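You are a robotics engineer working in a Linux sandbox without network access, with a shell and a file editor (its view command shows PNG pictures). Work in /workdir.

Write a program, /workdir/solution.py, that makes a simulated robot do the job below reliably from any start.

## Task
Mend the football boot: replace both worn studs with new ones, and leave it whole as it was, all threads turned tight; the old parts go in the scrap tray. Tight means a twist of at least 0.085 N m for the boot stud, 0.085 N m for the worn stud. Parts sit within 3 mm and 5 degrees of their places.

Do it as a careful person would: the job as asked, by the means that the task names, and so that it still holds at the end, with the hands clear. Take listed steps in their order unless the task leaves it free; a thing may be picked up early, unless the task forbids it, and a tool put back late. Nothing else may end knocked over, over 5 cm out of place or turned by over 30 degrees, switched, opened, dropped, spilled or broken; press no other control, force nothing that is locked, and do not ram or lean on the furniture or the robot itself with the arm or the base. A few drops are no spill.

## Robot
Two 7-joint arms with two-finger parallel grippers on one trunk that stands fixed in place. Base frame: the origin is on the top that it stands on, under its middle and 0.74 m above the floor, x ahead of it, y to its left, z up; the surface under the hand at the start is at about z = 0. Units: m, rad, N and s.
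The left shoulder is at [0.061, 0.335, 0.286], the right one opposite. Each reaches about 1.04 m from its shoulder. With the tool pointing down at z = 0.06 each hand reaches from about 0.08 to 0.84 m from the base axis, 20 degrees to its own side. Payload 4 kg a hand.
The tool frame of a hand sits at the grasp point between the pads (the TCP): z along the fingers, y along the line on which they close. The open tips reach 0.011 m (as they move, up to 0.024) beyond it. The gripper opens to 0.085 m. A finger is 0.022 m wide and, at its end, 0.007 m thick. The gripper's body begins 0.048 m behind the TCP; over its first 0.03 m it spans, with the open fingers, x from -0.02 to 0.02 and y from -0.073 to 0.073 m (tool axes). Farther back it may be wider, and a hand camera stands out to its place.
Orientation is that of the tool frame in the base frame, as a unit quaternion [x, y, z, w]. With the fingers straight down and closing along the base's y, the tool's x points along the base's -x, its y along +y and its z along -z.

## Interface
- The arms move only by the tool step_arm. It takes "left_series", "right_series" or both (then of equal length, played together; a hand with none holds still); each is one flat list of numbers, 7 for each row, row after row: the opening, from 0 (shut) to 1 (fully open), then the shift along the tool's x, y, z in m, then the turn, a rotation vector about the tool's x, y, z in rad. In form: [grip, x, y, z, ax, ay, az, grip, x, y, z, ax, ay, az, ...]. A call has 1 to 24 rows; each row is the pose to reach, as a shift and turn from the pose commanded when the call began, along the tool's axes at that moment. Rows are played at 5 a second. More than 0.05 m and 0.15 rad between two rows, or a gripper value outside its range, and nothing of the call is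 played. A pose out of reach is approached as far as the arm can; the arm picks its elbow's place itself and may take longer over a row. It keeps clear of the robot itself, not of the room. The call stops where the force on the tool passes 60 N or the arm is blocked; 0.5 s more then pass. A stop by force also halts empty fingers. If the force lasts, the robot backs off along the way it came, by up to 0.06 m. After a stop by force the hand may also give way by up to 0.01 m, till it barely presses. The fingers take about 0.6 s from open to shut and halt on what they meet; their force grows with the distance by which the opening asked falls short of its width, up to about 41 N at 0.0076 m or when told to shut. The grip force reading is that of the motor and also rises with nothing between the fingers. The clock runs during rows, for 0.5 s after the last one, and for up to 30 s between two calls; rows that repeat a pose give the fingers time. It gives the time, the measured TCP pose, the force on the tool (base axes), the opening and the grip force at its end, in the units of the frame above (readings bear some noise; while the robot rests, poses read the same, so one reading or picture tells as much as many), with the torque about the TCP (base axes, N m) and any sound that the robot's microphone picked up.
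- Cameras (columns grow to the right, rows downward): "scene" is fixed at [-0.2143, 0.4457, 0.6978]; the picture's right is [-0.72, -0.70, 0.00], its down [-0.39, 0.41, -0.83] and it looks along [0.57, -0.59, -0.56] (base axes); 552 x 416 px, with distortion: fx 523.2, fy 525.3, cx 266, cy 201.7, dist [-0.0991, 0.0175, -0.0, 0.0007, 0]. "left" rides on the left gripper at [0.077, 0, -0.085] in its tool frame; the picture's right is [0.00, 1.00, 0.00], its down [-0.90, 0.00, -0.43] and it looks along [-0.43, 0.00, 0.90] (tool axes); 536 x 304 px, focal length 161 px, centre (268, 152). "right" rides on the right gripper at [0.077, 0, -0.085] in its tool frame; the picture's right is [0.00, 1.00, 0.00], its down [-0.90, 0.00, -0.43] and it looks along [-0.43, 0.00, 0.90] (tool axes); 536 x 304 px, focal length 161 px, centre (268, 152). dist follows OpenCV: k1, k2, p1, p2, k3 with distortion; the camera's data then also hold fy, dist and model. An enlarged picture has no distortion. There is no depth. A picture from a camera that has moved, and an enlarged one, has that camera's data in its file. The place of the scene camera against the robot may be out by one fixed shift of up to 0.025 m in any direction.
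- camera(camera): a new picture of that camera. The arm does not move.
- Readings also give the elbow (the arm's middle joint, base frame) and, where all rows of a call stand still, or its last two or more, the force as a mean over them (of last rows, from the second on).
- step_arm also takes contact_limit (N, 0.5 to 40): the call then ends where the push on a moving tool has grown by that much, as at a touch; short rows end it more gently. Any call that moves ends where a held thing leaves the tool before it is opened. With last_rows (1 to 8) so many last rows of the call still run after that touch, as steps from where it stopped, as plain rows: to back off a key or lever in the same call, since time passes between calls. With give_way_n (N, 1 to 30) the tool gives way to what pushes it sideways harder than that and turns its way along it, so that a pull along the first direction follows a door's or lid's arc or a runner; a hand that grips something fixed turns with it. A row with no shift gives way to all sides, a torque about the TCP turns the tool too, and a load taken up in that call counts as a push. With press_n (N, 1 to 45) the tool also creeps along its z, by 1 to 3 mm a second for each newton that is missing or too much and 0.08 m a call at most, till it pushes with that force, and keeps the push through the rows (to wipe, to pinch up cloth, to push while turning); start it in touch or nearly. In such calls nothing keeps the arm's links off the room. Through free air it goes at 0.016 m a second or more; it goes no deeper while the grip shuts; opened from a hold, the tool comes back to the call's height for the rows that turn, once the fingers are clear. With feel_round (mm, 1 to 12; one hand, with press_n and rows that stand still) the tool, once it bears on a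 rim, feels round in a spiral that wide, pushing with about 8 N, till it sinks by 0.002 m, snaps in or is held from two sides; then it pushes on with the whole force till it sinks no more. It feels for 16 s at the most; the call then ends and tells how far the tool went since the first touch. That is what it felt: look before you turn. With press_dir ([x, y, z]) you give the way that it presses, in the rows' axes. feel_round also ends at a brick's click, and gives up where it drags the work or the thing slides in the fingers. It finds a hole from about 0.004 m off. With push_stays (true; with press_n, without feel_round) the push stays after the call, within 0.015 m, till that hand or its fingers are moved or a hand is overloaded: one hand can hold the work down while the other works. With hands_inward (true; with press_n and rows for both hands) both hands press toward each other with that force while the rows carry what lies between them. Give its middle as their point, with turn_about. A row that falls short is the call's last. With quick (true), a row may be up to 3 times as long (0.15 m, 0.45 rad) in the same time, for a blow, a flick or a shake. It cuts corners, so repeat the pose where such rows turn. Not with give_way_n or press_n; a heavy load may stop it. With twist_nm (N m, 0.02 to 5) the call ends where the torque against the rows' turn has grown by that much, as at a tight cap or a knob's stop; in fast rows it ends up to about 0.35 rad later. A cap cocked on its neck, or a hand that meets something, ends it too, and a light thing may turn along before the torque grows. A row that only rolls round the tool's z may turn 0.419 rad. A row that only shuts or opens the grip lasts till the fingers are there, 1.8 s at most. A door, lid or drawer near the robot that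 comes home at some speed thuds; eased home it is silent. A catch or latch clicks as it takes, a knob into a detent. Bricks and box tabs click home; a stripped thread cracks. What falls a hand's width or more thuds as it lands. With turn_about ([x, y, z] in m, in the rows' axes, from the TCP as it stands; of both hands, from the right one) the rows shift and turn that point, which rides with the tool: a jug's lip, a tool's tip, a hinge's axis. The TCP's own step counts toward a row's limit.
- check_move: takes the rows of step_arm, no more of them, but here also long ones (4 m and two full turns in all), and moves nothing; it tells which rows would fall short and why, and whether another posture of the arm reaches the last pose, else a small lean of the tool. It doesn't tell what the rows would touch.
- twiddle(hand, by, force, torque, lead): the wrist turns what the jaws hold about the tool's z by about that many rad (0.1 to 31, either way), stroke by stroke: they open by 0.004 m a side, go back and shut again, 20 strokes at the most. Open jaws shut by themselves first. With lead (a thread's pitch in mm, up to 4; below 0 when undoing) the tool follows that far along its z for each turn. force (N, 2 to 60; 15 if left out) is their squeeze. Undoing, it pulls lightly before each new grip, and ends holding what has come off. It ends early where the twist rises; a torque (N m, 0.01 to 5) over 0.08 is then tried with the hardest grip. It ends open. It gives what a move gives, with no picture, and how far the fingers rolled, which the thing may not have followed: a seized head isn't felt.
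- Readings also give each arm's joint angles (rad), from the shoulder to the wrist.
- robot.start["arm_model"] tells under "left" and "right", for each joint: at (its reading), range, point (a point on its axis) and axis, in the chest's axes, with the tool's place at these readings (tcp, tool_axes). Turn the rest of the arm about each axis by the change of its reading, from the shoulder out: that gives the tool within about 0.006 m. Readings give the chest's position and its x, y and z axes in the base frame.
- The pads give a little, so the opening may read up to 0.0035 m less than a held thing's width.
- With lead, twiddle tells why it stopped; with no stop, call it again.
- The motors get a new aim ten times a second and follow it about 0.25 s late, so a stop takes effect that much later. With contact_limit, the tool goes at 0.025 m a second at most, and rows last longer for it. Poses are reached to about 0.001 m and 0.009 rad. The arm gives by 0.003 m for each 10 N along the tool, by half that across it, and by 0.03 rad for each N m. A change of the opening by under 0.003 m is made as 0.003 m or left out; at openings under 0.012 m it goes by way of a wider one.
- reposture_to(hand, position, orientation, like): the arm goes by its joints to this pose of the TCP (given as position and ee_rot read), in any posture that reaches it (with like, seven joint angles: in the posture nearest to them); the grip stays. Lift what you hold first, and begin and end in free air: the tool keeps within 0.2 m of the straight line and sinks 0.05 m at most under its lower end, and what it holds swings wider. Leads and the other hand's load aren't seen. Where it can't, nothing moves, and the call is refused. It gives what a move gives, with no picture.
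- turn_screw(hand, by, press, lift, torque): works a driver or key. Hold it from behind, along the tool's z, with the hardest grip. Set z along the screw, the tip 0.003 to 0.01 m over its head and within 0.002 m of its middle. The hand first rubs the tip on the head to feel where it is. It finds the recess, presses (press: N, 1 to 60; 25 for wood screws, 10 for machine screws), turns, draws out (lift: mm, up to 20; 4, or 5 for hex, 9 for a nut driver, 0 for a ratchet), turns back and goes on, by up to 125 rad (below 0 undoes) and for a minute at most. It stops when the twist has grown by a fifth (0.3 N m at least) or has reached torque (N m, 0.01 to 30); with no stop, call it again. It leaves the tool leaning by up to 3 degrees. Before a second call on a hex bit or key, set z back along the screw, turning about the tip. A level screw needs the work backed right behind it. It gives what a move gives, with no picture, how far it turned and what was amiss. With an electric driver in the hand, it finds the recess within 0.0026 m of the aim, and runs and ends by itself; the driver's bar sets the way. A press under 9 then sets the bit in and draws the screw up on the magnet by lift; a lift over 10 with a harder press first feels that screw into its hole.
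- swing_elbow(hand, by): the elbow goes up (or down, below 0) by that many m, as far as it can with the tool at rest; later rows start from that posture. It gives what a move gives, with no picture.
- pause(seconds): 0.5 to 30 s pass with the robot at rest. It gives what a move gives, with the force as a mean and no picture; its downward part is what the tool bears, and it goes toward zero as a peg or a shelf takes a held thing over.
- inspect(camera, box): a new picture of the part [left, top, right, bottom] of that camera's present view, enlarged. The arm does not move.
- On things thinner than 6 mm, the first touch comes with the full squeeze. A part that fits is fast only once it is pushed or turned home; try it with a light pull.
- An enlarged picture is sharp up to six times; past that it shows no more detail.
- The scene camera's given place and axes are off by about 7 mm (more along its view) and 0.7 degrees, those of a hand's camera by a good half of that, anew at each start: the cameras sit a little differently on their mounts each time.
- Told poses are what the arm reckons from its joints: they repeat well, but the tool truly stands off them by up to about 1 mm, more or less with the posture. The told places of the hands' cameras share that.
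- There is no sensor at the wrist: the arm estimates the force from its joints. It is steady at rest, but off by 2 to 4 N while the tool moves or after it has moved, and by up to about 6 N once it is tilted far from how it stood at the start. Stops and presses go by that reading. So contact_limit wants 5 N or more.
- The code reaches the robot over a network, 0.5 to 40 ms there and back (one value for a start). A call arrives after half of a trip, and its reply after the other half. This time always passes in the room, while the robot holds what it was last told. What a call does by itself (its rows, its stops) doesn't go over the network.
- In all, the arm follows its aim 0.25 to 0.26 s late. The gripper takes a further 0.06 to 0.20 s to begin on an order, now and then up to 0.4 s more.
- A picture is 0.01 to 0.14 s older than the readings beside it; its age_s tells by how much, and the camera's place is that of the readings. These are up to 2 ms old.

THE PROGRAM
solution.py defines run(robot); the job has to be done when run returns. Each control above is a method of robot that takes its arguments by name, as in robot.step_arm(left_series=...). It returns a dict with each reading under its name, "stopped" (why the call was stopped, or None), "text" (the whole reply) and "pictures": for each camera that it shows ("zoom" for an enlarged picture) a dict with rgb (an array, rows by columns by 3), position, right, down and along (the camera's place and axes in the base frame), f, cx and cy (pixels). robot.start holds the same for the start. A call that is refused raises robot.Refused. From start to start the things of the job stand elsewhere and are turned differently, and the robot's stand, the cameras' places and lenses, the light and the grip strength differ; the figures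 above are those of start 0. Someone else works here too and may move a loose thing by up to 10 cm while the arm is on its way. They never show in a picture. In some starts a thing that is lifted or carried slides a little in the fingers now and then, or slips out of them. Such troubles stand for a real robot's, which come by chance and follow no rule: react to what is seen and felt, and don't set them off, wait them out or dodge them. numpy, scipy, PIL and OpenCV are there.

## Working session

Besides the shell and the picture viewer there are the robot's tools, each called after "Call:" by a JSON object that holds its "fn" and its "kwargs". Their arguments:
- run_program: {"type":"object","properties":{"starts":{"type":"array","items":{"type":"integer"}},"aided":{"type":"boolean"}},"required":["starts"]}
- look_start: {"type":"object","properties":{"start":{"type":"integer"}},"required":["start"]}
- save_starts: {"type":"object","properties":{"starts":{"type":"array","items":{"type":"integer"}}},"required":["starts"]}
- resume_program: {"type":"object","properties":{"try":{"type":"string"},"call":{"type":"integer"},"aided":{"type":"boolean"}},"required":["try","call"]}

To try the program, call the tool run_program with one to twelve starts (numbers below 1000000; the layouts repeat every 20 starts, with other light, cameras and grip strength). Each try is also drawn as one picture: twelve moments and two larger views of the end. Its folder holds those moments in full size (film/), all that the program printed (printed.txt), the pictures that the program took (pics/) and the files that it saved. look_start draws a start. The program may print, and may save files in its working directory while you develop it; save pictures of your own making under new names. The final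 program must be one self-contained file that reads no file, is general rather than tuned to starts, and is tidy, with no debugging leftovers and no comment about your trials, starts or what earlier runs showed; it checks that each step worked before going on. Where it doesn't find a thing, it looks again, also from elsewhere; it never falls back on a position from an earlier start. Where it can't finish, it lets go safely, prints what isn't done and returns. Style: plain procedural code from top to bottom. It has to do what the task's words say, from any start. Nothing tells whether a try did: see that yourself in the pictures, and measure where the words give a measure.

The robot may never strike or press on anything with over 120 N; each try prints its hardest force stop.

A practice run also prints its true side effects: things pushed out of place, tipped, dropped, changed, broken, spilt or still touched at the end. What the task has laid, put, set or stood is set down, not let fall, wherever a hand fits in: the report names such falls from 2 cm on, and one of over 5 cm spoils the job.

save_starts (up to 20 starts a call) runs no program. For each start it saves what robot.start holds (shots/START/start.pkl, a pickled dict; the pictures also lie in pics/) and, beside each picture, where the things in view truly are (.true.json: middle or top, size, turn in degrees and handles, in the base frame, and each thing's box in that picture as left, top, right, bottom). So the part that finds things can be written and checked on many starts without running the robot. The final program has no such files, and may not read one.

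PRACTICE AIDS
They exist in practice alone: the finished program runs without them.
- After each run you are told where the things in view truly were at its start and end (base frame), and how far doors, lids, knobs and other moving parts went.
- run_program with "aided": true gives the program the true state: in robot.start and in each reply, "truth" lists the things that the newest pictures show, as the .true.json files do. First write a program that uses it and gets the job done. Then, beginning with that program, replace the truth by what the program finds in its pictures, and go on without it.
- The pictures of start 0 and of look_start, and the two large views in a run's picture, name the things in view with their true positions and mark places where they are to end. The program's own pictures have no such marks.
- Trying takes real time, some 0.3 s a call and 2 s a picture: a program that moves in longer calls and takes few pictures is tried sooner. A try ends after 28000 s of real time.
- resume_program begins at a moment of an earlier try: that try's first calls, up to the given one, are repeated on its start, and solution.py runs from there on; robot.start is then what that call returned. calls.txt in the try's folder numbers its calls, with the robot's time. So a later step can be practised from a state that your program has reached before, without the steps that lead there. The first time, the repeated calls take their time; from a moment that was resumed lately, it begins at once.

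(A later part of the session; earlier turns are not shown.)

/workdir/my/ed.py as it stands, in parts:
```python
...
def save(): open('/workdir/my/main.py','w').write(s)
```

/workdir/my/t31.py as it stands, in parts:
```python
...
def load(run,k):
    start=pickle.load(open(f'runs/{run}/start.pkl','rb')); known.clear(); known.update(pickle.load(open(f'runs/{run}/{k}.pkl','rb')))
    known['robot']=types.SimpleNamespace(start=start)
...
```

Call:
{"fn": "run_program", "kwargs": {"starts": [100,101,102,103,104,107,108,112,116,119], "aided": false}}

```text
start 100: the program ran to its end; ended at 1125 s after 318 calls; force stops 0; side effects: none; picture: runs/037_start100/film.png
truly, at the start (base frame, m): boot stud middle [0.409, -0.151, 0.008], turned 122.0 degrees; boot stud middle [0.322, 0.104, 0.13], turned 180.0 degrees; boot stud middle [0.274, -0.028, 0.13], turned 180.0 degrees; boot stud middle [0.33, -0.142, 0.008], turned -92.0 degrees; boot stud middle [0.273, -0.081, 0.13], turned 180.0 degrees; boot stud middle [0.331, -0.081, 0.13], turned 180.0 degrees; worn stud middle [0.283, 0.104, 0.127], turned 180.0 degrees; worn stud middle [0.335, -0.028, 0.127], turned 180.0 degrees; scrap tin top [0.303, 0.198, 0.004], turned -6.0 degrees; stud chart middle [0.554, -0.131, 0.133], turned -88.0 degrees; stud holder middle [0.285, -0.215, 0.011], turned -90.0 degrees; scrap tray middle [0.303, 0.198, 0.014], turned -6.0 degrees
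truly, at the end (base frame, m): boot stud middle [0.335, -0.028, 0.13], turned 140.0 degrees; boot stud middle [0.322, 0.104, 0.13], turned 180.0 degrees; boot stud middle [0.274, -0.028, 0.13], turned 180.0 degrees; boot stud middle [0.283, 0.104, 0.13], turned 120.0 degrees; boot stud middle [0.273, -0.081, 0.13], turned 180.0 degrees; boot stud middle [0.331, -0.081, 0.13], turned 180.0 degrees; worn stud middle [0.332, 0.209, 0.013], turned -29.0 degrees; worn stud middle [0.28, 0.189, 0.013], turned 31.0 degrees; scrap tin top [0.303, 0.198, 0.004], turned -6.0 degrees; scrap tray middle [0.303, 0.198, 0.014], turned -6.0 degrees; stud chart middle [0.554, -0.131, 0.133], turned -88.0 degrees; stud holder middle [0.285, -0.215, 0.011], turned -90.0 degrees

start 101: the program ran to its end; ended at 1113 s after 327 calls; force stops 0; side effects: none; picture: runs/037_start101/film.png
truly, at the start (base frame, m): boot stud middle [0.317, -0.114, 0.008], turned 171.0 degrees; boot stud middle [0.321, 0.154, 0.13], turned 180.0 degrees; boot stud middle [0.274, 0.022, 0.13], turned 180.0 degrees; boot stud middle [0.225, -0.026, 0.008], turned -78.0 degrees; boot stud middle [0.273, -0.031, 0.13], turned 180.0 degrees; boot stud middle [0.331, -0.031, 0.13], turned 180.0 degrees; worn stud middle [0.283, 0.154, 0.127], turned 180.0 degrees; worn stud middle [0.335, 0.022, 0.127], turned 180.0 degrees; scrap tin top [0.275, 0.295, 0.004], turned -90.0 degrees; stud chart middle [0.605, -0.062, 0.133], turned -94.0 degrees; stud holder middle [0.285, -0.165, 0.011], turned -90.0 degrees; bundle of soles middle [0.691, 0.5, 0.012], turned -6.0 degrees; scrap tray middle [0.275, 0.295, 0.014], turned -90.0 degrees
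truly, at the end (base frame, m): boot stud middle [0.335, 0.022, 0.13], turned -129.0 degrees; boot stud middle [0.321, 0.154, 0.13], turned 180.0 degrees; boot stud middle [0.274, 0.022, 0.13], turned 180.0 degrees; boot stud middle [0.283, 0.154, 0.13], turned 109.0 degrees; boot stud middle [0.273, -0.031, 0.13], turned 180.0 degrees; boot stud middle [0.331, -0.031, 0.13], turned 180.0 degrees; worn stud middle [0.263, 0.268, 0.013], turned 0.0 degrees; worn stud middle [0.264, 0.316, 0.013], turned -180.0 degrees; scrap tin top [0.275, 0.295, 0.004], turned -90.0 degrees; stud holder middle [0.285, -0.165, 0.011], turned -90.0 degrees; stud chart middle [0.605, -0.062, 0.133], turned -94.0 degrees; scrap tray middle [0.275, 0.295, 0.014], turned -90.0 degrees

start 102: the program ran to its end; ended at 1132 s after 305 calls; force stops 0; side effects: none; picture: runs/037_start102/film.png
truly, at the start (base frame, m): boot stud middle [0.36, -0.208, 0.008], turned 45.0 degrees; boot stud middle [0.271, 0.004, 0.13], turned 180.0 degrees; boot stud middle [0.224, -0.128, 0.13], turned 180.0 degrees; boot stud middle [0.122, -0.258, 0.008], turned -53.0 degrees; boot stud middle [0.223, -0.181, 0.13], turned 180.0 degrees; boot stud middle [0.281, -0.181, 0.13], turned 180.0 degrees; worn stud middle [0.233, 0.004, 0.127], turned 180.0 degrees; worn stud middle [0.285, -0.128, 0.127], turned 180.0 degrees; scrap tin top [0.225, 0.145, 0.004], turned -90.0 degrees; stud chart middle [0.555, -0.099, 0.133], turned -92.0 degrees; stud holder middle [0.235, -0.315, 0.011], turned -90.0 degrees
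truly, at the end (base frame, m): boot stud middle [0.233, 0.004, 0.13], turned 119.0 degrees; boot stud middle [0.271, 0.004, 0.13], turned 180.0 degrees; boot stud middle [0.224, -0.128, 0.13], turned 180.0 degrees; boot stud middle [0.285, -0.128, 0.13], turned -174.0 degrees; boot stud middle [0.223, -0.181, 0.13], turned 180.0 degrees; boot stud middle [0.281, -0.181, 0.13], turned 180.0 degrees; worn stud middle [0.217, 0.165, 0.013], turned 179.0 degrees; scrap tin top [0.225, 0.145, 0.004], turned -90.0 degrees; stud chart middle [0.555, -0.099, 0.133], turned -92.0 degrees; stud holder middle [0.235, -0.315, 0.011], turned -90.0 degrees; scrap tray middle [0.225, 0.145, 0.014], turned -90.0 degrees

start 103: the program ran to its end; ended at 1108 s after 306 calls; force stops 0; side effects: none; picture: runs/037_start103/film.png
truly, at the start (base frame, m): boot stud middle [0.204, -0.005, 0.008], turned -126.0 degrees; boot stud middle [0.321, 0.054, 0.13], turned 180.0 degrees; boot stud middle [0.274, -0.078, 0.13], turned 180.0 degrees; boot stud middle [0.234, -0.207, 0.008], turned -15.0 degrees; boot stud middle [0.273, -0.131, 0.13], turned 180.0 degrees; boot stud middle [0.331, -0.131, 0.13], turned 180.0 degrees; worn stud middle [0.283, 0.054, 0.127], turned 180.0 degrees; worn stud middle [0.335, -0.078, 0.127], turned 180.0 degrees; scrap tin top [0.275, 0.195, 0.004], turned -90.0 degrees; stud chart middle [0.577, -0.132, 0.133], turned -95.0 degrees; scrap tray middle [0.275, 0.195, 0.014], turned -90.0 degrees; stud holder middle [0.285, -0.265, 0.011], turned -90.0 degrees
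truly, at the end (base frame, m): boot stud middle [0.283, 0.054, 0.13], turned 92.0 degrees; boot stud middle [0.321, 0.054, 0.13], turned 180.0 degrees; boot stud middle [0.274, -0.078, 0.13], turned 180.0 degrees; boot stud middle [0.335, -0.078, 0.13], turned 107.0 degrees; boot stud middle [0.273, -0.131, 0.13], turned 180.0 degrees; boot stud middle [0.331, -0.131, 0.13], turned 180.0 degrees; worn stud middle [0.265, 0.17, 0.013], turned 1.0 degrees; worn stud middle [0.264, 0.218, 0.013], turned -150.0 degrees; scrap tin top [0.275, 0.195, 0.004], turned -90.0 degrees; stud chart middle [0.577, -0.132, 0.133], turned -95.0 degrees; stud holder middle [0.285, -0.265, 0.011], turned -90.0 degrees; scrap tray middle [0.275, 0.195, 0.014], turned -90.0 degrees

start 104: the program ran to its end; ended at 1156 s after 309 calls; force stops 0; side effects: none; picture: runs/037_start104/film.png
truly, at the start (base frame, m): boot stud middle [0.165, -0.133, 0.008], turned 100.0 degrees; boot stud middle [0.321, 0.004, 0.13], turned 180.0 degrees; boot stud middle [0.274, -0.128, 0.13], turned 180.0 degrees; boot stud middle [0.221, -0.207, 0.008], turned 136.0 degrees; boot stud middle [0.273, -0.181, 0.13], turned 180.0 degrees; boot stud middle [0.331, -0.181, 0.13], turned 180.0 degrees; worn stud middle [0.283, 0.004, 0.127], turned 180.0 degrees; worn stud middle [0.335, -0.128, 0.127], turned 180.0 degrees; scrap tin top [0.275, 0.145, 0.004], turned -90.0 degrees; stud holder middle [0.285, -0.315, 0.011], turned -90.0 degrees; scrap tray middle [0.275, 0.145, 0.014], turned -90.0 degrees; stud chart middle [0.625, -0.177, 0.133], turned -86.0 degrees
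truly, at the end (base frame, m): boot stud middle [0.283, 0.004, 0.13], turned 110.0 degrees; boot stud middle [0.321, 0.004, 0.13], turned 180.0 degrees; boot stud middle [0.274, -0.128, 0.13], turned 180.0 degrees; boot stud middle [0.335, -0.128, 0.13], turned 139.0 degrees; boot stud middle [0.273, -0.181, 0.13], turned 180.0 degrees; boot stud middle [0.331, -0.181, 0.13], turned 180.0 degrees; worn stud middle [0.266, 0.118, 0.013], turned 1.0 degrees; worn stud middle [0.267, 0.167, 0.013], turned -150.0 degrees; scrap tin top [0.275, 0.145, 0.004], turned -90.0 degrees; stud holder middle [0.285, -0.315, 0.011], turned -90.0 degrees; stud chart middle [0.625, -0.177, 0.133], turned -86.0 degrees; scrap tray middle [0.275, 0.145, 0.014], turned -90.0 degrees

start 107: the program ran to its end; ended at 1390 s after 401 calls; force stops 0; side effects: none; picture: runs/037_start107/film.png
truly, at the start (base frame, m): boot stud middle [0.308, -0.208, 0.008], turned -50.0 degrees; boot stud middle [0.221, 0.004, 0.13], turned 180.0 degrees; boot stud middle [0.174, -0.128, 0.13], turned 180.0 degrees; boot stud middle [0.098, -0.078, 0.008], turned -13.0 degrees; boot stud middle [0.173, -0.181, 0.13], turned 180.0 degrees; boot stud middle [0.231, -0.181, 0.13], turned 180.0 degrees; worn stud middle [0.183, 0.004, 0.127], turned 180.0 degrees; worn stud middle [0.235, -0.128, 0.127], turned 180.0 degrees; scrap tin top [0.175, 0.145, 0.004], turned -90.0 degrees; stud chart middle [0.548, -0.082, 0.133], turned -87.0 degrees; stud holder middle [0.185, -0.315, 0.011], turned -90.0 degrees; dubbin can middle [0.59, -0.58, 0.039], turned -90.0 degrees
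truly, at the end (base frame, m): boot stud middle [0.183, 0.004, 0.13], turned 142.0 degrees; boot stud middle [0.221, 0.004, 0.13], turned 180.0 degrees; boot stud middle [0.174, -0.128, 0.13], turned 180.0 degrees; boot stud middle [0.235, -0.128, 0.13], turned 117.0 degrees; boot stud middle [0.173, -0.181, 0.13], turned 180.0 degrees; boot stud middle [0.231, -0.181, 0.13], turned 180.0 degrees; worn stud middle [0.17, 0.117, 0.013], turned 0.0 degrees; worn stud middle [0.168, 0.167, 0.013], turned -150.0 degrees; scrap tin top [0.175, 0.145, 0.004], turned -90.0 degrees; stud holder middle [0.185, -0.315, 0.011], turned -90.0 degrees; stud chart middle [0.548, -0.082, 0.133], turned -87.0 degrees; scrap tray middle [0.175, 0.145, 0.014], turned -90.0 degrees

start 108: the program ran to its end; ended at 1170 s after 303 calls; force stops 0; side effects: none; picture: runs/037_start108/film.png
truly, at the start (base frame, m): boot stud middle [0.122, 0.023, 0.008], turned -80.0 degrees; boot stud middle [0.272, 0.104, 0.13], turned 180.0 degrees; boot stud middle [0.224, -0.028, 0.13], turned 180.0 degrees; boot stud middle [0.253, -0.272, 0.008], turned -107.0 degrees; boot stud middle [0.223, -0.081, 0.13], turned 180.0 degrees; boot stud middle [0.281, -0.081, 0.13], turned 180.0 degrees; worn stud middle [0.233, 0.104, 0.127], turned 180.0 degrees; worn stud middle [0.285, -0.028, 0.127], turned 180.0 degrees; scrap tin top [0.225, 0.245, 0.004], turned -90.0 degrees; stud chart middle [0.492, 0.022, 0.133], turned -111.0 degrees; stud holder middle [0.235, -0.215, 0.011], turned -90.0 degrees; scrap tray middle [0.225, 0.245, 0.014], turned -90.0 degrees; bundle of soles middle [0.641, 0.45, 0.012], turned -6.0 degrees
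truly, at the end (base frame, m): boot stud middle [0.233, 0.104, 0.13], turned 110.0 degrees; boot stud middle [0.272, 0.104, 0.13], turned 180.0 degrees; boot stud middle [0.224, -0.028, 0.13], turned 180.0 degrees; boot stud middle [0.285, -0.028, 0.13], turned -146.0 degrees; boot stud middle [0.223, -0.081, 0.13], turned 180.0 degrees; boot stud middle [0.281, -0.081, 0.13], turned 180.0 degrees; worn stud middle [0.218, 0.215, 0.013], turned 1.0 degrees; worn stud middle [0.217, 0.264, 0.013], turned 31.0 degrees; scrap tin top [0.225, 0.245, 0.004], turned -90.0 degrees; stud chart middle [0.492, 0.022, 0.133], turned -111.0 degrees; stud holder middle [0.235, -0.215, 0.011], turned -90.0 degrees; scrap tray middle [0.225, 0.245, 0.014], turned -90.0 degrees

start 112: the program ran to its end; ended at 1113 s after 297 calls; force stops 0; side effects: none; picture: runs/037_start112/film.png
truly, at the start (base frame, m): boot stud middle [0.315, -0.167, 0.008], turned 144.0 degrees; boot stud middle [0.322, 0.104, 0.13], turned 180.0 degrees; boot stud middle [0.274, -0.028, 0.13], turned 180.0 degrees; boot stud middle [0.278, -0.159, 0.008], turned -127.0 degrees; boot stud middle [0.273, -0.081, 0.13], turned 180.0 degrees; boot stud middle [0.331, -0.081, 0.13], turned 180.0 degrees; worn stud middle [0.283, 0.104, 0.127], turned 180.0 degrees; worn stud middle [0.335, -0.028, 0.127], turned 180.0 degrees; scrap tin top [0.275, 0.245, 0.004], turned -90.0 degrees; stud chart middle [0.627, -0.082, 0.133], turned -103.0 degrees; stud holder middle [0.285, -0.215, 0.011], turned -90.0 degrees; scrap tray middle [0.275, 0.245, 0.014], turned -90.0 degrees
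truly, at the end (base frame, m): boot stud middle [0.335, -0.028, 0.13], turned -158.0 degrees; boot stud middle [0.322, 0.104, 0.13], turned 180.0 degrees; boot stud middle [0.274, -0.028, 0.13], turned 180.0 degrees; boot stud middle [0.283, 0.104, 0.13], turned 113.0 degrees; boot stud middle [0.273, -0.081, 0.13], turned 180.0 degrees; boot stud middle [0.331, -0.081, 0.13], turned 180.0 degrees; worn stud middle [0.267, 0.221, 0.013], turned 31.0 degrees; worn stud middle [0.268, 0.27, 0.013], turned 90.0 degrees; scrap tin top [0.275, 0.245, 0.004], turned -90.0 degrees; stud holder middle [0.285, -0.215, 0.011], turned -90.0 degrees; stud chart middle [0.627, -0.082, 0.133], turned -103.0 degrees; scrap tray middle [0.275, 0.245, 0.014], turned -90.0 degrees

start 116: the program ran to its end; ended at 1207 s after 349 calls; force stops 0; side effects: none; picture: runs/037_start116/film.png
truly, at the start (base frame, m): boot stud middle [0.193, -0.227, 0.008], turned 95.0 degrees; boot stud middle [0.322, 0.054, 0.13], turned 180.0 degrees; boot stud middle [0.274, -0.078, 0.13], turned 180.0 degrees; boot stud middle [0.227, -0.138, 0.008], turned 95.0 degrees; boot stud middle [0.273, -0.131, 0.13], turned 180.0 degrees; boot stud middle [0.331, -0.131, 0.13], turned 180.0 degrees; worn stud middle [0.283, 0.054, 0.127], turned 180.0 degrees; worn stud middle [0.335, -0.078, 0.127], turned 180.0 degrees; scrap tin top [0.365, 0.142, 0.004], turned 175.0 degrees; stud chart middle [0.603, -0.166, 0.133], turned -77.0 degrees; scrap tray middle [0.365, 0.142, 0.014], turned 175.0 degrees; dubbin can middle [0.69, -0.53, 0.039], turned -90.0 degrees; stud holder middle [0.222, -0.294, 0.011], turned -120.0 degrees
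truly, at the end (base frame, m): boot stud middle [0.283, 0.054, 0.13], turned 100.0 degrees; boot stud middle [0.322, 0.054, 0.13], turned 180.0 degrees; boot stud middle [0.274, -0.078, 0.13], turned 180.0 degrees; boot stud middle [0.335, -0.078, 0.13], turned 163.0 degrees; boot stud middle [0.273, -0.131, 0.13], turned 180.0 degrees; boot stud middle [0.331, -0.131, 0.13], turned 180.0 degrees; worn stud middle [0.386, 0.129, 0.013], turned -180.0 degrees; worn stud middle [0.342, 0.158, 0.013], turned -88.0 degrees; scrap tin top [0.365, 0.142, 0.004], turned 175.0 degrees; scrap tray middle [0.365, 0.142, 0.014], turned 175.0 degrees; stud chart middle [0.603, -0.166, 0.133], turned -77.0 degrees

start 119: the program ran to its end; ended at 1137 s after 315 calls; force stops 0; side effects: none; picture: runs/037_start119/film.png
truly, at the start (base frame, m): boot stud middle [0.18, 0.029, 0.008], turned 69.0 degrees; boot stud middle [0.272, 0.054, 0.13], turned 180.0 degrees; boot stud middle [0.224, -0.078, 0.13], turned 180.0 degrees; boot stud middle [0.109, -0.247, 0.008], turned -85.0 degrees; boot stud middle [0.223, -0.131, 0.13], turned 180.0 degrees; boot stud middle [0.281, -0.131, 0.13], turned 180.0 degrees; worn stud middle [0.233, 0.054, 0.127], turned 180.0 degrees; worn stud middle [0.285, -0.078, 0.127], turned 180.0 degrees; scrap tin top [0.242, 0.149, 0.004], turned 176.0 degrees; stud chart middle [0.574, -0.079, 0.133], turned -81.0 degrees; stud holder middle [0.235, -0.265, 0.011], turned -90.0 degrees; scrap tray middle [0.242, 0.149, 0.014], turned 176.0 degrees
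truly, at the end (base frame, m): boot stud middle [0.233, 0.054, 0.13], turned 102.0 degrees; boot stud middle [0.272, 0.054, 0.13], turned 180.0 degrees; boot stud middle [0.224, -0.078, 0.13], turned 180.0 degrees; boot stud middle [0.285, -0.078, 0.13], turned 178.0 degrees; boot stud middle [0.223, -0.131, 0.13], turned 180.0 degrees; boot stud middle [0.281, -0.131, 0.13], turned 180.0 degrees; worn stud middle [0.27, 0.147, 0.013], turned -59.0 degrees; worn stud middle [0.223, 0.137, 0.013], turned 30.0 degrees; scrap tin top [0.242, 0.149, 0.004], turned 176.0 degrees; scrap tray middle [0.242, 0.149, 0.014], turned 176.0 degrees; stud chart middle [0.574, -0.079, 0.133], turned -81.0 degrees; stud holder middle [0.235, -0.265, 0.011], turned -90.0 degrees
```

```bash
cd /workdir; for r in runs/037_*; do echo "$r tighten:$(grep -c '< tighten = True' $r/log.txt)/$(grep -c '< tighten' $r/log.txt) thread:$(grep -c '< start_thread = True' $r/log.txt)/$(grep -c '< start_thread' $r/log.txt) lay:$(grep -c '> lay_in' $r/log.txt) pinch:$(grep -c '< pinch.*held' $r/log.txt)/$(grep -c '< pinch' $r/log.txt) drag:$(grep -c '> drag' $r/log.txt) surveys:$(grep -c '> survey' $r/log.txt) sounds:$(grep -ci -e sound -e heard -e thud -e crack $r/log.txt) refused:$(grep -c REFUSED $r/log.txt) printed:$(wc -c < $r/printed.txt)"; done; grep twiddl runs/037_start102/log.txt | tail -4 | cut -c1-250; grep -n "scrap" runs/037_start102/log.txt; ls runs/037_start102/p*.pkl | tr '\n' ' ' | cut -c1-2000 | sed 's#runs/037_start102/##g'
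```

```text
runs/037_start100 tighten:2/2 thread:2/2 lay:4 pinch:6/6 drag:0 surveys:3 sounds:0 refused:1 printed:0
runs/037_start101 tighten:2/2 thread:2/2 lay:4 pinch:6/6 drag:0 surveys:4 sounds:0 refused:0 printed:0
runs/037_start102 tighten:2/2 thread:2/2 lay:4 pinch:6/6 drag:0 surveys:3 sounds:0 refused:0 printed:0
runs/037_start103 tighten:2/2 thread:2/2 lay:4 pinch:6/6 drag:0 surveys:3 sounds:0 refused:0 printed:0
runs/037_start104 tighten:2/2 thread:2/2 lay:4 pinch:6/6 drag:0 surveys:3 sounds:0 refused:0 printed:0
runs/037_start107 tighten:2/2 thread:2/2 lay:7 pinch:9/9 drag:0 surveys:4 sounds:0 refused:1 printed:0
runs/037_start108 tighten:2/2 thread:2/2 lay:3 pinch:5/5 drag:0 surveys:3 sounds:0 refused:2 printed:0
runs/037_start112 tighten:2/2 thread:2/2 lay:4 pinch:6/6 drag:0 surveys:3 sounds:0 refused:0 printed:0
runs/037_start116 tighten:2/2 thread:2/2 lay:6 pinch:8/8 drag:0 surveys:3 sounds:0 refused:0 printed:0
runs/037_start119 tighten:2/2 thread:2/2 lay:4 pinch:6/6 drag:0 surveys:3 sounds:0 refused:0 printed:0
297 1080    - twiddl 285.6 -128.0 151.8 g27.6 F [-1.2, -0.3, -0.6] 3.142 el0.69  
299 1092    - twiddl 285.3 -126.7 151.3 g27.6 F [-0.4, 1.0, -0.2] 3.142 el0.69  
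301 1113    - twiddl 284.9 -127.7 151.9 g26.8 F [0.4, 2.3, -0.2] 2.653 el0.68  the twist at the wrist rose to the torque asked for
303 1126    - twiddl 284.8 -127.1 151.4 g24.8 F [-1.3, -2.1, 0.0] 0.017 el0.52  the twist at the wrist rose to the torque asked for
62: 50  290   > scrap
75: 63  306   < scrap = None 
110: 90  468   > scrap
124:104  489   < scrap = None 
p004.pkl p006.pkl p008.pkl p010.pkl p013.pkl p015.pkl p017.pkl p019.pkl p021.pkl p024.pkl p052.pkl p058.pkl p059.pkl p060.pkl p061.pkl p062.pkl p063.pkl p066.pkl p094.pkl p100.pkl p101.pkl p102.pkl p103.pkl p104.pkl p107.pkl p108.pkl p109.pkl p111.pkl p112.pkl p113.pkl p115.pkl p116.pkl p117.pkl p119.pkl p122.pkl p125.pkl p137.pkl p140.pkl p143.pkl p189.pkl p190.pkl p192.pkl p193.pkl p195.pkl p196.pkl p198.pkl p203.pkl p207.pkl p222.pkl p224.pkl p227.pkl p239.pkl p242.pkl p245.pkl p258.pkl p260.pkl p263.pkl 
```

View /workdir/runs/037_start102/film.png

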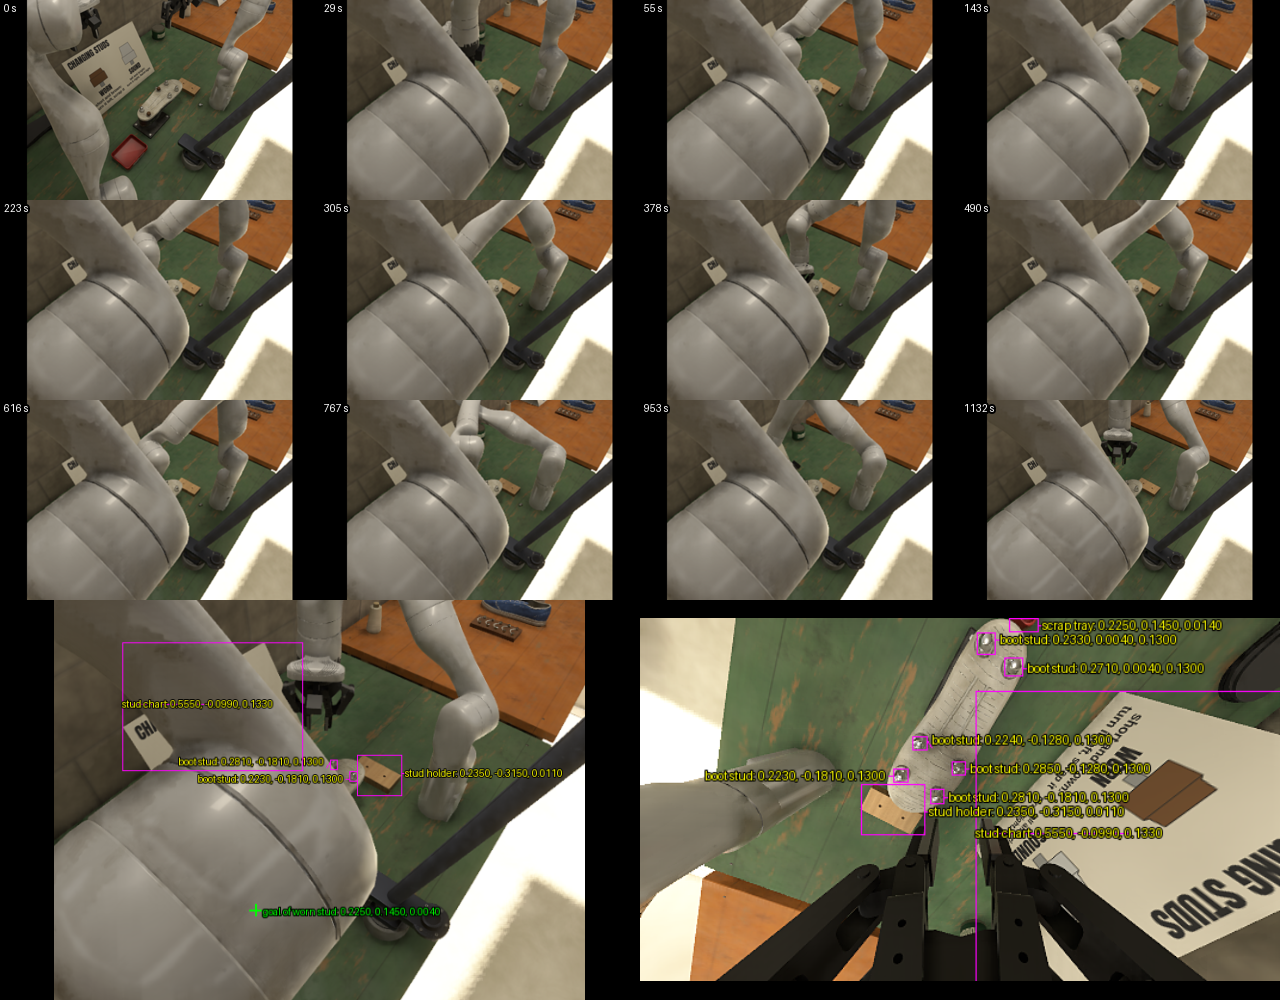

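```bash
cd /workdir; cat > my/traypic.py <<'E'
import pickle,sys,glob,numpy as np
from PIL import Image
run=sys.argv[1]
ims=[]
for f in sorted(glob.glob(f'runs/{run}/p[0-9]*.pkl'))[::-1]:
    p,r,m,t=pickle.load(open(f,'rb'))
    if 'right' in p:
        ims.append(Image.fromarray(p['right']['rgb']).resize((804,456)))
    if len(ims)==4: break
W=Image.new('RGB',(804*2,456*2))
for i,im in enumerate(ims): W.paste(im,((i%2)*804,(i//2)*456))
W.save('my/m.png')
E
python3 my/traypic.py 037_start102; grep "< survey" runs/037_start102/log.txt | tail -1 | cut -c1-400; ls runs/037_start102/pics | tail -3
```

```text
198  791    < survey = . boot [0.2520 -0.1000 6.2570] tray [0.2280 0.1420 1.5708] holder [0.2360 -0.3140 1.5708] chart [0.5560 -0.1000 1.5446] mount [-0.0004 0.0025 -0.0001 0.0078 0.0067 0.0026] loose P(124.2 -257.1 8.0 h38 l-0) P(215.2 116.9 12.0 h-150 l-90) P(216.9 165.2 12.0 h-150 l-90)
298_zoom.png
301_zoom.json
301_zoom.png
```

View /workdir/my/m.png

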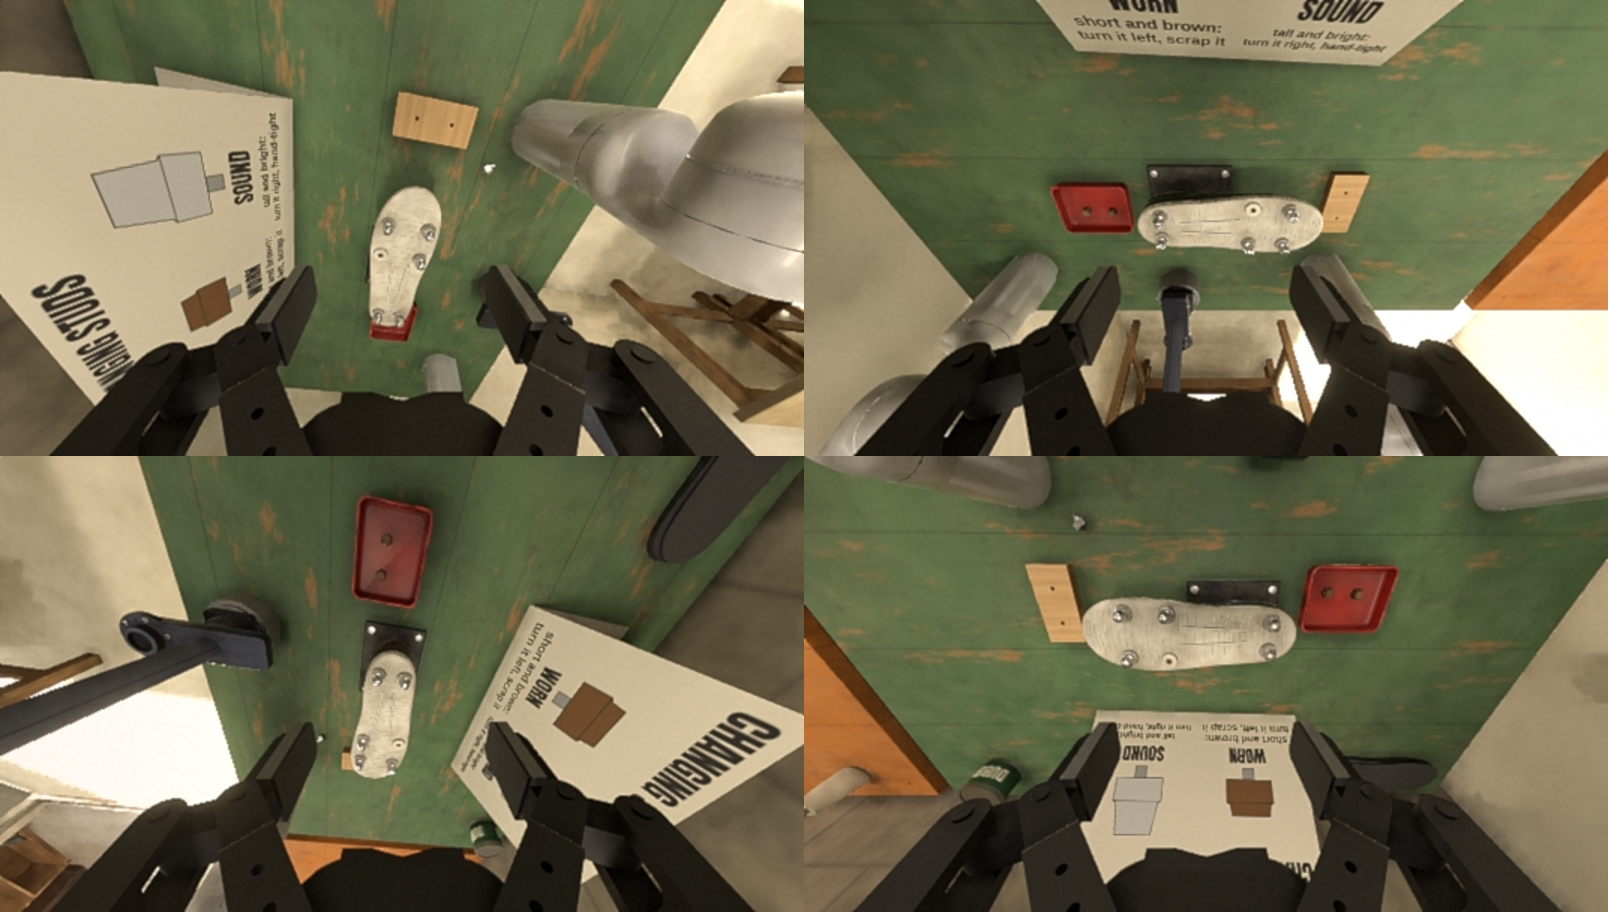

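Call:
{"fn": "run_program", "kwargs": {"starts": [1005,2006,3009,4010,5011,6013,7014,8015,9017,10018], "aided": false}}

```text
start 1005: the program ran to its end; ended at 1118 s after 284 calls; force stops 0; side effects: none; picture: runs/038_start1005/film.png
truly, at the start (base frame, m): boot stud middle [0.131, -0.034, 0.008], turned -78.0 degrees; boot stud middle [0.271, 0.004, 0.13], turned 180.0 degrees; boot stud middle [0.224, -0.128, 0.13], turned 180.0 degrees; boot stud middle [0.369, -0.266, 0.008], turned 103.0 degrees; boot stud middle [0.223, -0.181, 0.13], turned 180.0 degrees; boot stud middle [0.281, -0.181, 0.13], turned 180.0 degrees; worn stud middle [0.233, 0.004, 0.127], turned 180.0 degrees; worn stud middle [0.285, -0.128, 0.127], turned 180.0 degrees; scrap tin top [0.376, -0.014, 0.004], turned -74.0 degrees; stud chart middle [0.603, -0.031, 0.133], turned -95.0 degrees; scrap tray middle [0.376, -0.014, 0.014], turned -74.0 degrees; dubbin can middle [0.64, -0.58, 0.039], turned -90.0 degrees; stud holder middle [0.235, -0.315, 0.011], turned -90.0 degrees
truly, at the end (base frame, m): boot stud middle [0.233, 0.004, 0.13], turned 83.0 degrees; boot stud middle [0.271, 0.004, 0.13], turned 180.0 degrees; boot stud middle [0.224, -0.128, 0.13], turned 180.0 degrees; boot stud middle [0.285, -0.128, 0.13], turned 133.0 degrees; boot stud middle [0.223, -0.181, 0.13], turned 180.0 degrees; boot stud middle [0.281, -0.181, 0.13], turned 180.0 degrees; worn stud middle [0.393, -0.034, 0.013], turned -30.0 degrees; worn stud middle [0.38, 0.014, 0.013], turned -118.0 degrees; scrap tin top [0.376, -0.014, 0.004], turned -74.0 degrees; scrap tray middle [0.376, -0.014, 0.014], turned -74.0 degrees; stud chart middle [0.603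, -0.031, 0.133], turned -95.0 degrees; stud holder middle [0.235, -0.315, 0.011], turned -90.0 degrees

start 2006: the program ran to its end; ended at 1065 s after 309 calls; force stops 0; side effects: none; picture: runs/038_start2006/film.png
truly, at the start (base frame, m): boot stud middle [0.334, -0.058, 0.008], turned -67.0 degrees; boot stud middle [0.322, 0.204, 0.13], turned 180.0 degrees; boot stud middle [0.274, 0.072, 0.13], turned 180.0 degrees; boot stud middle [0.197, 0.053, 0.008], turned 45.0 degrees; boot stud middle [0.273, 0.019, 0.13], turned 180.0 degrees; boot stud middle [0.331, 0.019, 0.13], turned 180.0 degrees; worn stud middle [0.283, 0.204, 0.127], turned 180.0 degrees; worn stud middle [0.335, 0.072, 0.127], turned 180.0 degrees; scrap tin top [0.406, 0.252, 0.004], turned -80.0 degrees; stud holder middle [0.294, -0.032, 0.011], turned -54.0 degrees; stud chart middle [0.614, -0.013, 0.133], turned -89.0 degrees; scrap tray middle [0.406, 0.252, 0.014], turned -80.0 degrees
truly, at the end (base frame, m): boot stud middle [0.335, 0.072, 0.13], turned -130.0 degrees; boot stud middle [0.322, 0.204, 0.13], turned 180.0 degrees; boot stud middle [0.274, 0.072, 0.13], turned 180.0 degrees; boot stud middle [0.283, 0.204, 0.13], turned 144.0 degrees; boot stud middle [0.273, 0.019, 0.13], turned 180.0 degrees; boot stud middle [0.331, 0.019, 0.13], turned 180.0 degrees; worn stud middle [0.401, 0.224, 0.013], turned -150.0 degrees; worn stud middle [0.39, 0.272, 0.013], turned -120.0 degrees; scrap tin top [0.406, 0.252, 0.004], turned -80.0 degrees; stud holder middle [0.294, -0.032, 0.011], turned -54.0 degrees; scrap tray middle [0.406, 0.252, 0.014], turned -80.0 degrees; stud chart middle [0.614, -0.013, 0.133], turned -89.0 degrees

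start 3009: the program ran to its end; ended at 1053 s after 286 calls; force stops 0; side effects: none; picture: runs/038_start3009/film.png
truly, at the start (base frame, m): boot stud middle [0.385, -0.154, 0.008], turned 31.0 degrees; boot stud middle [0.322, 0.154, 0.13], turned 180.0 degrees; boot stud middle [0.274, 0.022, 0.13], turned 180.0 degrees; boot stud middle [0.232, 0.124, 0.008], turned 81.0 degrees; boot stud middle [0.273, -0.031, 0.13], turned 180.0 degrees; boot stud middle [0.331, -0.031, 0.13], turned 180.0 degrees; worn stud middle [0.283, 0.154, 0.127], turned 180.0 degrees; worn stud middle [0.335, 0.022, 0.127], turned 180.0 degrees; scrap tin top [0.275, 0.295, 0.004], turned -90.0 degrees; stud chart middle [0.581, -0.049, 0.133], turned -100.0 degrees; scrap tray middle [0.275, 0.295, 0.014], turned -90.0 degrees; stud holder middle [0.285, -0.165, 0.011], turned -90.0 degrees
truly, at the end (base frame, m): boot stud middle [0.283, 0.154, 0.13], turned 92.0 degrees; boot stud middle [0.322, 0.154, 0.13], turned 180.0 degrees; boot stud middle [0.274, 0.022, 0.13], turned 180.0 degrees; boot stud middle [0.335, 0.022, 0.13], turned 45.0 degrees; boot stud middle [0.273, -0.031, 0.13], turned 180.0 degrees; boot stud middle [0.331, -0.031, 0.13], turned 180.0 degrees; worn stud middle [0.266, 0.266, 0.013], turned 30.0 degrees; worn stud middle [0.269, 0.316, 0.013], turned -141.0 degrees; scrap tin top [0.275, 0.295, 0.004], turned -90.0 degrees; stud chart middle [0.581, -0.049, 0.133], turned -100.0 degrees; stud holder middle [0.285, -0.165, 0.011], turned -90.0 degrees; scrap tray middle [0.275, 0.295, 0.014], turned -90.0 degrees

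start 4010: the program ran to its end; ended at 1109 s after 304 calls; force stops 0; side effects: none; picture: runs/038_start4010/film.png
truly, at the start (base frame, m): boot stud middle [0.426, -0.077, 0.008], turned 119.0 degrees; boot stud middle [0.322, 0.154, 0.13], turned 180.0 degrees; boot stud middle [0.274, 0.022, 0.13], turned 180.0 degrees; boot stud middle [0.407, 0.11, 0.008], turned -84.0 degrees; boot stud middle [0.273, -0.031, 0.13], turned 180.0 degrees; boot stud middle [0.331, -0.031, 0.13], turned 180.0 degrees; worn stud middle [0.283, 0.154, 0.127], turned 180.0 degrees; worn stud middle [0.335, 0.022, 0.127], turned 180.0 degrees; scrap tin top [0.186, 0.162, 0.004], turned -95.0 degrees; stud holder middle [0.285, -0.165, 0.011], turned -90.0 degrees; stud chart middle [0.634, 0.002, 0.133], turned -89.0 degrees; scrap tray middle [0.186, 0.162, 0.014], turned -95.0 degrees
truly, at the end (base frame, m): boot stud middle [0.335, 0.022, 0.13], turned -172.0 degrees; boot stud middle [0.322, 0.154, 0.13], turned 180.0 degrees; boot stud middle [0.274, 0.022, 0.13], turned 180.0 degrees; boot stud middle [0.283, 0.154, 0.13], turned 150.0 degrees; boot stud middle [0.273, -0.031, 0.13], turned 180.0 degrees; boot stud middle [0.331, -0.031, 0.13], turned 180.0 degrees; worn stud middle [0.173, 0.186, 0.013], turned 1.0 degrees; worn stud middle [0.169, 0.138, 0.013], turned 31.0 degrees; scrap tin top [0.186, 0.162, 0.004], turned -95.0 degrees; scrap tray middle [0.186, 0.162, 0.014], turned -95.0 degrees; stud holder middle [0.285, -0.165, 0.011], turned -90.0 degrees; stud chart middle [0.634, 0.002, 0.133], turned -89.0 degrees

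start 5011: the program ran to its end; ended at 1304 s after 402 calls; force stops 0; side effects: none; picture: runs/038_start5011/film.png
truly, at the start (base frame, m): boot stud middle [0.245, -0.109, 0.008], turned 132.0 degrees; boot stud middle [0.322, 0.104, 0.13], turned 180.0 degrees; boot stud middle [0.274, -0.028, 0.13], turned 180.0 degrees; boot stud middle [0.238, 0.058, 0.008], turned -1.0 degrees; boot stud middle [0.273, -0.081, 0.13], turned 180.0 degrees; boot stud middle [0.331, -0.081, 0.13], turned 180.0 degrees; worn stud middle [0.283, 0.104, 0.127], turned 180.0 degrees; worn stud middle [0.335, -0.028, 0.127], turned 180.0 degrees; scrap tin top [0.275, 0.245, 0.004], turned -90.0 degrees; stud chart middle [0.588, 0.058, 0.133], turned -93.0 degrees; stud holder middle [0.32, -0.093, 0.011], turned -95.0 degrees; scrap tray middle [0.275, 0.245, 0.014], turned -90.0 degrees
truly, at the end (base frame, m): boot stud middle [0.283, 0.104, 0.13], turned 79.0 degrees; boot stud middle [0.322, 0.104, 0.13], turned 180.0 degrees; boot stud middle [0.274, -0.028, 0.13], turned 180.0 degrees; boot stud middle [0.335, -0.028, 0.13], turned 178.0 degrees; boot stud middle [0.273, -0.081, 0.13], turned 180.0 degrees; boot stud middle [0.331, -0.081, 0.13], turned 180.0 degrees; worn stud middle [0.265, 0.22, 0.013], turned 0.0 degrees; worn stud middle [0.264, 0.267, 0.013], turned -150.0 degrees; scrap tin top [0.275, 0.245, 0.004], turned -90.0 degrees; stud holder middle [0.323, -0.093, 0.011], turned -95.0 degrees; stud chart middle [0.588, 0.058, 0.133], turned -93.0 degrees; scrap tray middle [0.275, 0.245, 0.014], turned -90.0 degrees

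start 6013: the program ran to its end; ended at 1513 s after 398 calls; force stops 0; side effects: none; picture: runs/038_start6013/film.png
truly, at the start (base frame, m): boot stud middle [0.387, -0.178, 0.008], turned -13.0 degrees; boot stud middle [0.322, 0.104, 0.13], turned 180.0 degrees; boot stud middle [0.274, -0.028, 0.13], turned 180.0 degrees; boot stud middle [0.25, -0.122, 0.008], turned 81.0 degrees; boot stud middle [0.273, -0.081, 0.13], turned 180.0 degrees; boot stud middle [0.331, -0.081, 0.13], turned 180.0 degrees; worn stud middle [0.283, 0.104, 0.127], turned 180.0 degrees; worn stud middle [0.335, -0.028, 0.127], turned 180.0 degrees; scrap tin top [0.318, 0.198, 0.004], turned 1.0 degrees; stud chart middle [0.581, -0.102, 0.133], turned -100.0 degrees; scrap tray middle [0.318, 0.198, 0.014], turned 1.0 degrees; stud holder middle [0.285, -0.215, 0.011], turned -90.0 degrees
truly, at the end (base frame, m): boot stud middle [0.283, 0.104, 0.13], turned 67.0 degrees; boot stud middle [0.322, 0.104, 0.13], turned 180.0 degrees; boot stud middle [0.274, -0.028, 0.13], turned 180.0 degrees; boot stud middle [0.335, -0.028, 0.13], turned 179.0 degrees; boot stud middle [0.273, -0.081, 0.13], turned 180.0 degrees; boot stud middle [0.331, -0.081, 0.13], turned 180.0 degrees; worn stud middle [0.343, 0.209, 0.013], turned 0.0 degrees; worn stud middle [0.296, 0.197, 0.013], turned 30.0 degrees; scrap tin top [0.318, 0.198, 0.004], turned 1.0 degrees; scrap tray middle [0.318, 0.198, 0.014], turned 1.0 degrees; stud chart middle [0.581, -0.102, 0.133], turned -100.0 degrees; stud holder middle [0.285, -0.215, 0.011], turned -90.0 degrees

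start 7014: the program ran to its end; ended at 1057 s after 290 calls; force stops 0; side effects: none; picture: runs/038_start7014/film.png
truly, at the start (base frame, m): boot stud middle [0.189, 0.081, 0.008], turned 88.0 degrees; boot stud middle [0.322, 0.154, 0.13], turned 180.0 degrees; boot stud middle [0.274, 0.022, 0.13], turned 180.0 degrees; boot stud middle [0.416, 0.045, 0.008], turned 27.0 degrees; boot stud middle [0.273, -0.031, 0.13], turned 180.0 degrees; boot stud middle [0.331, -0.031, 0.13], turned 180.0 degrees; worn stud middle [0.283, 0.154, 0.127], turned 180.0 degrees; worn stud middle [0.335, 0.022, 0.127], turned 180.0 degrees; scrap tin top [0.275, 0.295, 0.004], turned -90.0 degrees; stud chart middle [0.626, 0.032, 0.133], turned -87.0 degrees; stud holder middle [0.285, -0.165, 0.011], turned -90.0 degrees; scrap tray middle [0.275, 0.295, 0.014], turned -90.0 degrees
truly, at the end (base frame, m): boot stud middle [0.335, 0.022, 0.13], turned 77.0 degrees; boot stud middle [0.322, 0.154, 0.13], turned 180.0 degrees; boot stud middle [0.274, 0.022, 0.13], turned 180.0 degrees; boot stud middle [0.283, 0.154, 0.13], turned 79.0 degrees; boot stud middle [0.273, -0.031, 0.13], turned 180.0 degrees; boot stud middle [0.331, -0.031, 0.13], turned 180.0 degrees; worn stud middle [0.27, 0.314, 0.013], turned 0.0 degrees; worn stud middle [0.266, 0.266, 0.013], turned 0.0 degrees; scrap tin top [0.275, 0.295, 0.004], turned -90.0 degrees; scrap tray middle [0.275, 0.295, 0.014], turned -90.0 degrees; stud chart middle [0.626, 0.032, 0.133], turned -87.0 degrees; stud holder middle [0.285, -0.165, 0.011], turned -90.0 degrees

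start 8015: the program ran to its end; ended at 1324 s after 352 calls; force stops 0; side effects: none; picture: runs/038_start8015/film.png
truly, at the start (base frame, m): boot stud middle [0.28, -0.103, 0.008], turned -54.0 degrees; boot stud middle [0.272, 0.154, 0.13], turned 180.0 degrees; boot stud middle [0.224, 0.022, 0.13], turned 180.0 degrees; boot stud middle [0.326, -0.196, 0.008], turned 148.0 degrees; boot stud middle [0.223, -0.031, 0.13], turned 180.0 degrees; boot stud middle [0.281, -0.031, 0.13], turned 180.0 degrees; worn stud middle [0.233, 0.154, 0.127], turned 180.0 degrees; worn stud middle [0.285, 0.022, 0.127], turned 180.0 degrees; scrap tin top [0.119, 0.078, 0.004], turned 89.0 degrees; stud chart middle [0.539, 0.002, 0.133], turned -86.0 degrees; stud holder middle [0.235, -0.165, 0.011], turned -90.0 degrees; bundle of soles middle [0.641, 0.5, 0.012], turned -6.0 degrees
truly, at the end (base frame, m): boot stud middle [0.233, 0.154, 0.13], turned 92.0 degrees; boot stud middle [0.272, 0.154, 0.13], turned 180.0 degrees; boot stud middle [0.224, 0.022, 0.13], turned 180.0 degrees; boot stud middle [0.285, 0.022, 0.13], turned -157.0 degrees; boot stud middle [0.223, -0.031, 0.13], turned 180.0 degrees; boot stud middle [0.281, -0.031, 0.13], turned 180.0 degrees; worn stud middle [0.133, 0.103, 0.013], turned 0.0 degrees; worn stud middle [0.133, 0.055, 0.013], turned -149.0 degrees; scrap tin top [0.119, 0.078, 0.004], turned 89.0 degrees; stud chart middle [0.539, 0.002, 0.133], turned -86.0 degrees; scrap tray middle [0.119, 0.078, 0.014], turned 89.0 degrees; stud holder middle [0.235, -0.165, 0.011], turned -90.0 degrees

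start 9017: the program ran to its end; ended at 1087 s after 292 calls; force stops 0; side effects: none; picture: runs/038_start9017/film.png
truly, at the start (base frame, m): boot stud middle [0.127, -0.278, 0.008], turned -63.0 degrees; boot stud middle [0.272, 0.054, 0.13], turned 180.0 degrees; boot stud middle [0.224, -0.078, 0.13], turned 180.0 degrees; boot stud middle [0.336, -0.311, 0.008], turned 102.0 degrees; boot stud middle [0.223, -0.131, 0.13], turned 180.0 degrees; boot stud middle [0.281, -0.131, 0.13], turned 180.0 degrees; worn stud middle [0.233, 0.054, 0.127], turned 180.0 degrees; worn stud middle [0.285, -0.078, 0.127], turned 180.0 degrees; scrap tin top [0.149, 0.114, 0.004], turned -123.0 degrees; stud chart middle [0.481, 0.015, 0.133], turned -91.0 degrees; scrap tray middle [0.149, 0.114, 0.014], turned -123.0 degrees; stud holder middle [0.235, -0.265, 0.011], turned -90.0 degrees
truly, at the end (base frame, m): boot stud middle [0.233, 0.054, 0.13], turned 135.0 degrees; boot stud middle [0.272, 0.054, 0.13], turned 180.0 degrees; boot stud middle [0.224, -0.078, 0.13], turned 180.0 degrees; boot stud middle [0.285, -0.078, 0.13], turned 124.0 degrees; boot stud middle [0.223, -0.131, 0.13], turned 180.0 degrees; boot stud middle [0.281, -0.131, 0.13], turned 180.0 degrees; worn stud middle [0.174, 0.128, 0.013], turned -149.0 degrees; worn stud middle [0.138, 0.094, 0.013], turned -59.0 degrees; scrap tin top [0.149, 0.114, 0.004], turned -123.0 degrees; scrap tray middle [0.149, 0.114, 0.014], turned -123.0 degrees; stud chart middle [0.481, 0.015, 0.133], turned -91.0 degrees; stud holder middle [0.235, -0.265, 0.011], turned -90.0 degrees

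start 10018: the program ran to its end; ended at 1122 s after 305 calls; force stops 0; side effects: none; picture: runs/038_start10018/film.png
truly, at the start (base frame, m): boot stud middle [0.361, -0.131, 0.008], turned 128.0 degrees; boot stud middle [0.322, 0.104, 0.13], turned 180.0 degrees; boot stud middle [0.274, -0.028, 0.13], turned 180.0 degrees; boot stud middle [0.372, -0.225, 0.008], turned 12.0 degrees; boot stud middle [0.273, -0.081, 0.13], turned 180.0 degrees; boot stud middle [0.331, -0.081, 0.13], turned 180.0 degrees; worn stud middle [0.283, 0.104, 0.127], turned 180.0 degrees; worn stud middle [0.335, -0.028, 0.127], turned 180.0 degrees; scrap tin top [0.176, 0.037, 0.004], turned 108.0 degrees; stud chart middle [0.601, -0.012, 0.133], turned -103.0 degrees; stud holder middle [0.285, -0.215, 0.011], turned -90.0 degrees
truly, at the end (base frame, m): boot stud middle [0.283, 0.104, 0.13], turned 117.0 degrees; boot stud middle [0.322, 0.104, 0.13], turned 180.0 degrees; boot stud middle [0.274, -0.028, 0.13], turned 180.0 degrees; boot stud middle [0.335, -0.028, 0.13], turned -133.0 degrees; boot stud middle [0.273, -0.081, 0.13], turned 180.0 degrees; boot stud middle [0.331, -0.081, 0.13], turned 180.0 degrees; worn stud middle [0.183, 0.062, 0.013], turned 1.0 degrees; worn stud middle [0.198, 0.016, 0.013], turned 0.0 degrees; scrap tin top [0.176, 0.037, 0.004], turned 108.0 degrees; stud chart middle [0.601, -0.012, 0.133], turned -103.0 degrees; scrap tray middle [0.176, 0.037, 0.014], turned 108.0 degrees; stud holder middle [0.285, -0.215, 0.011], turned -90.0 degrees
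```

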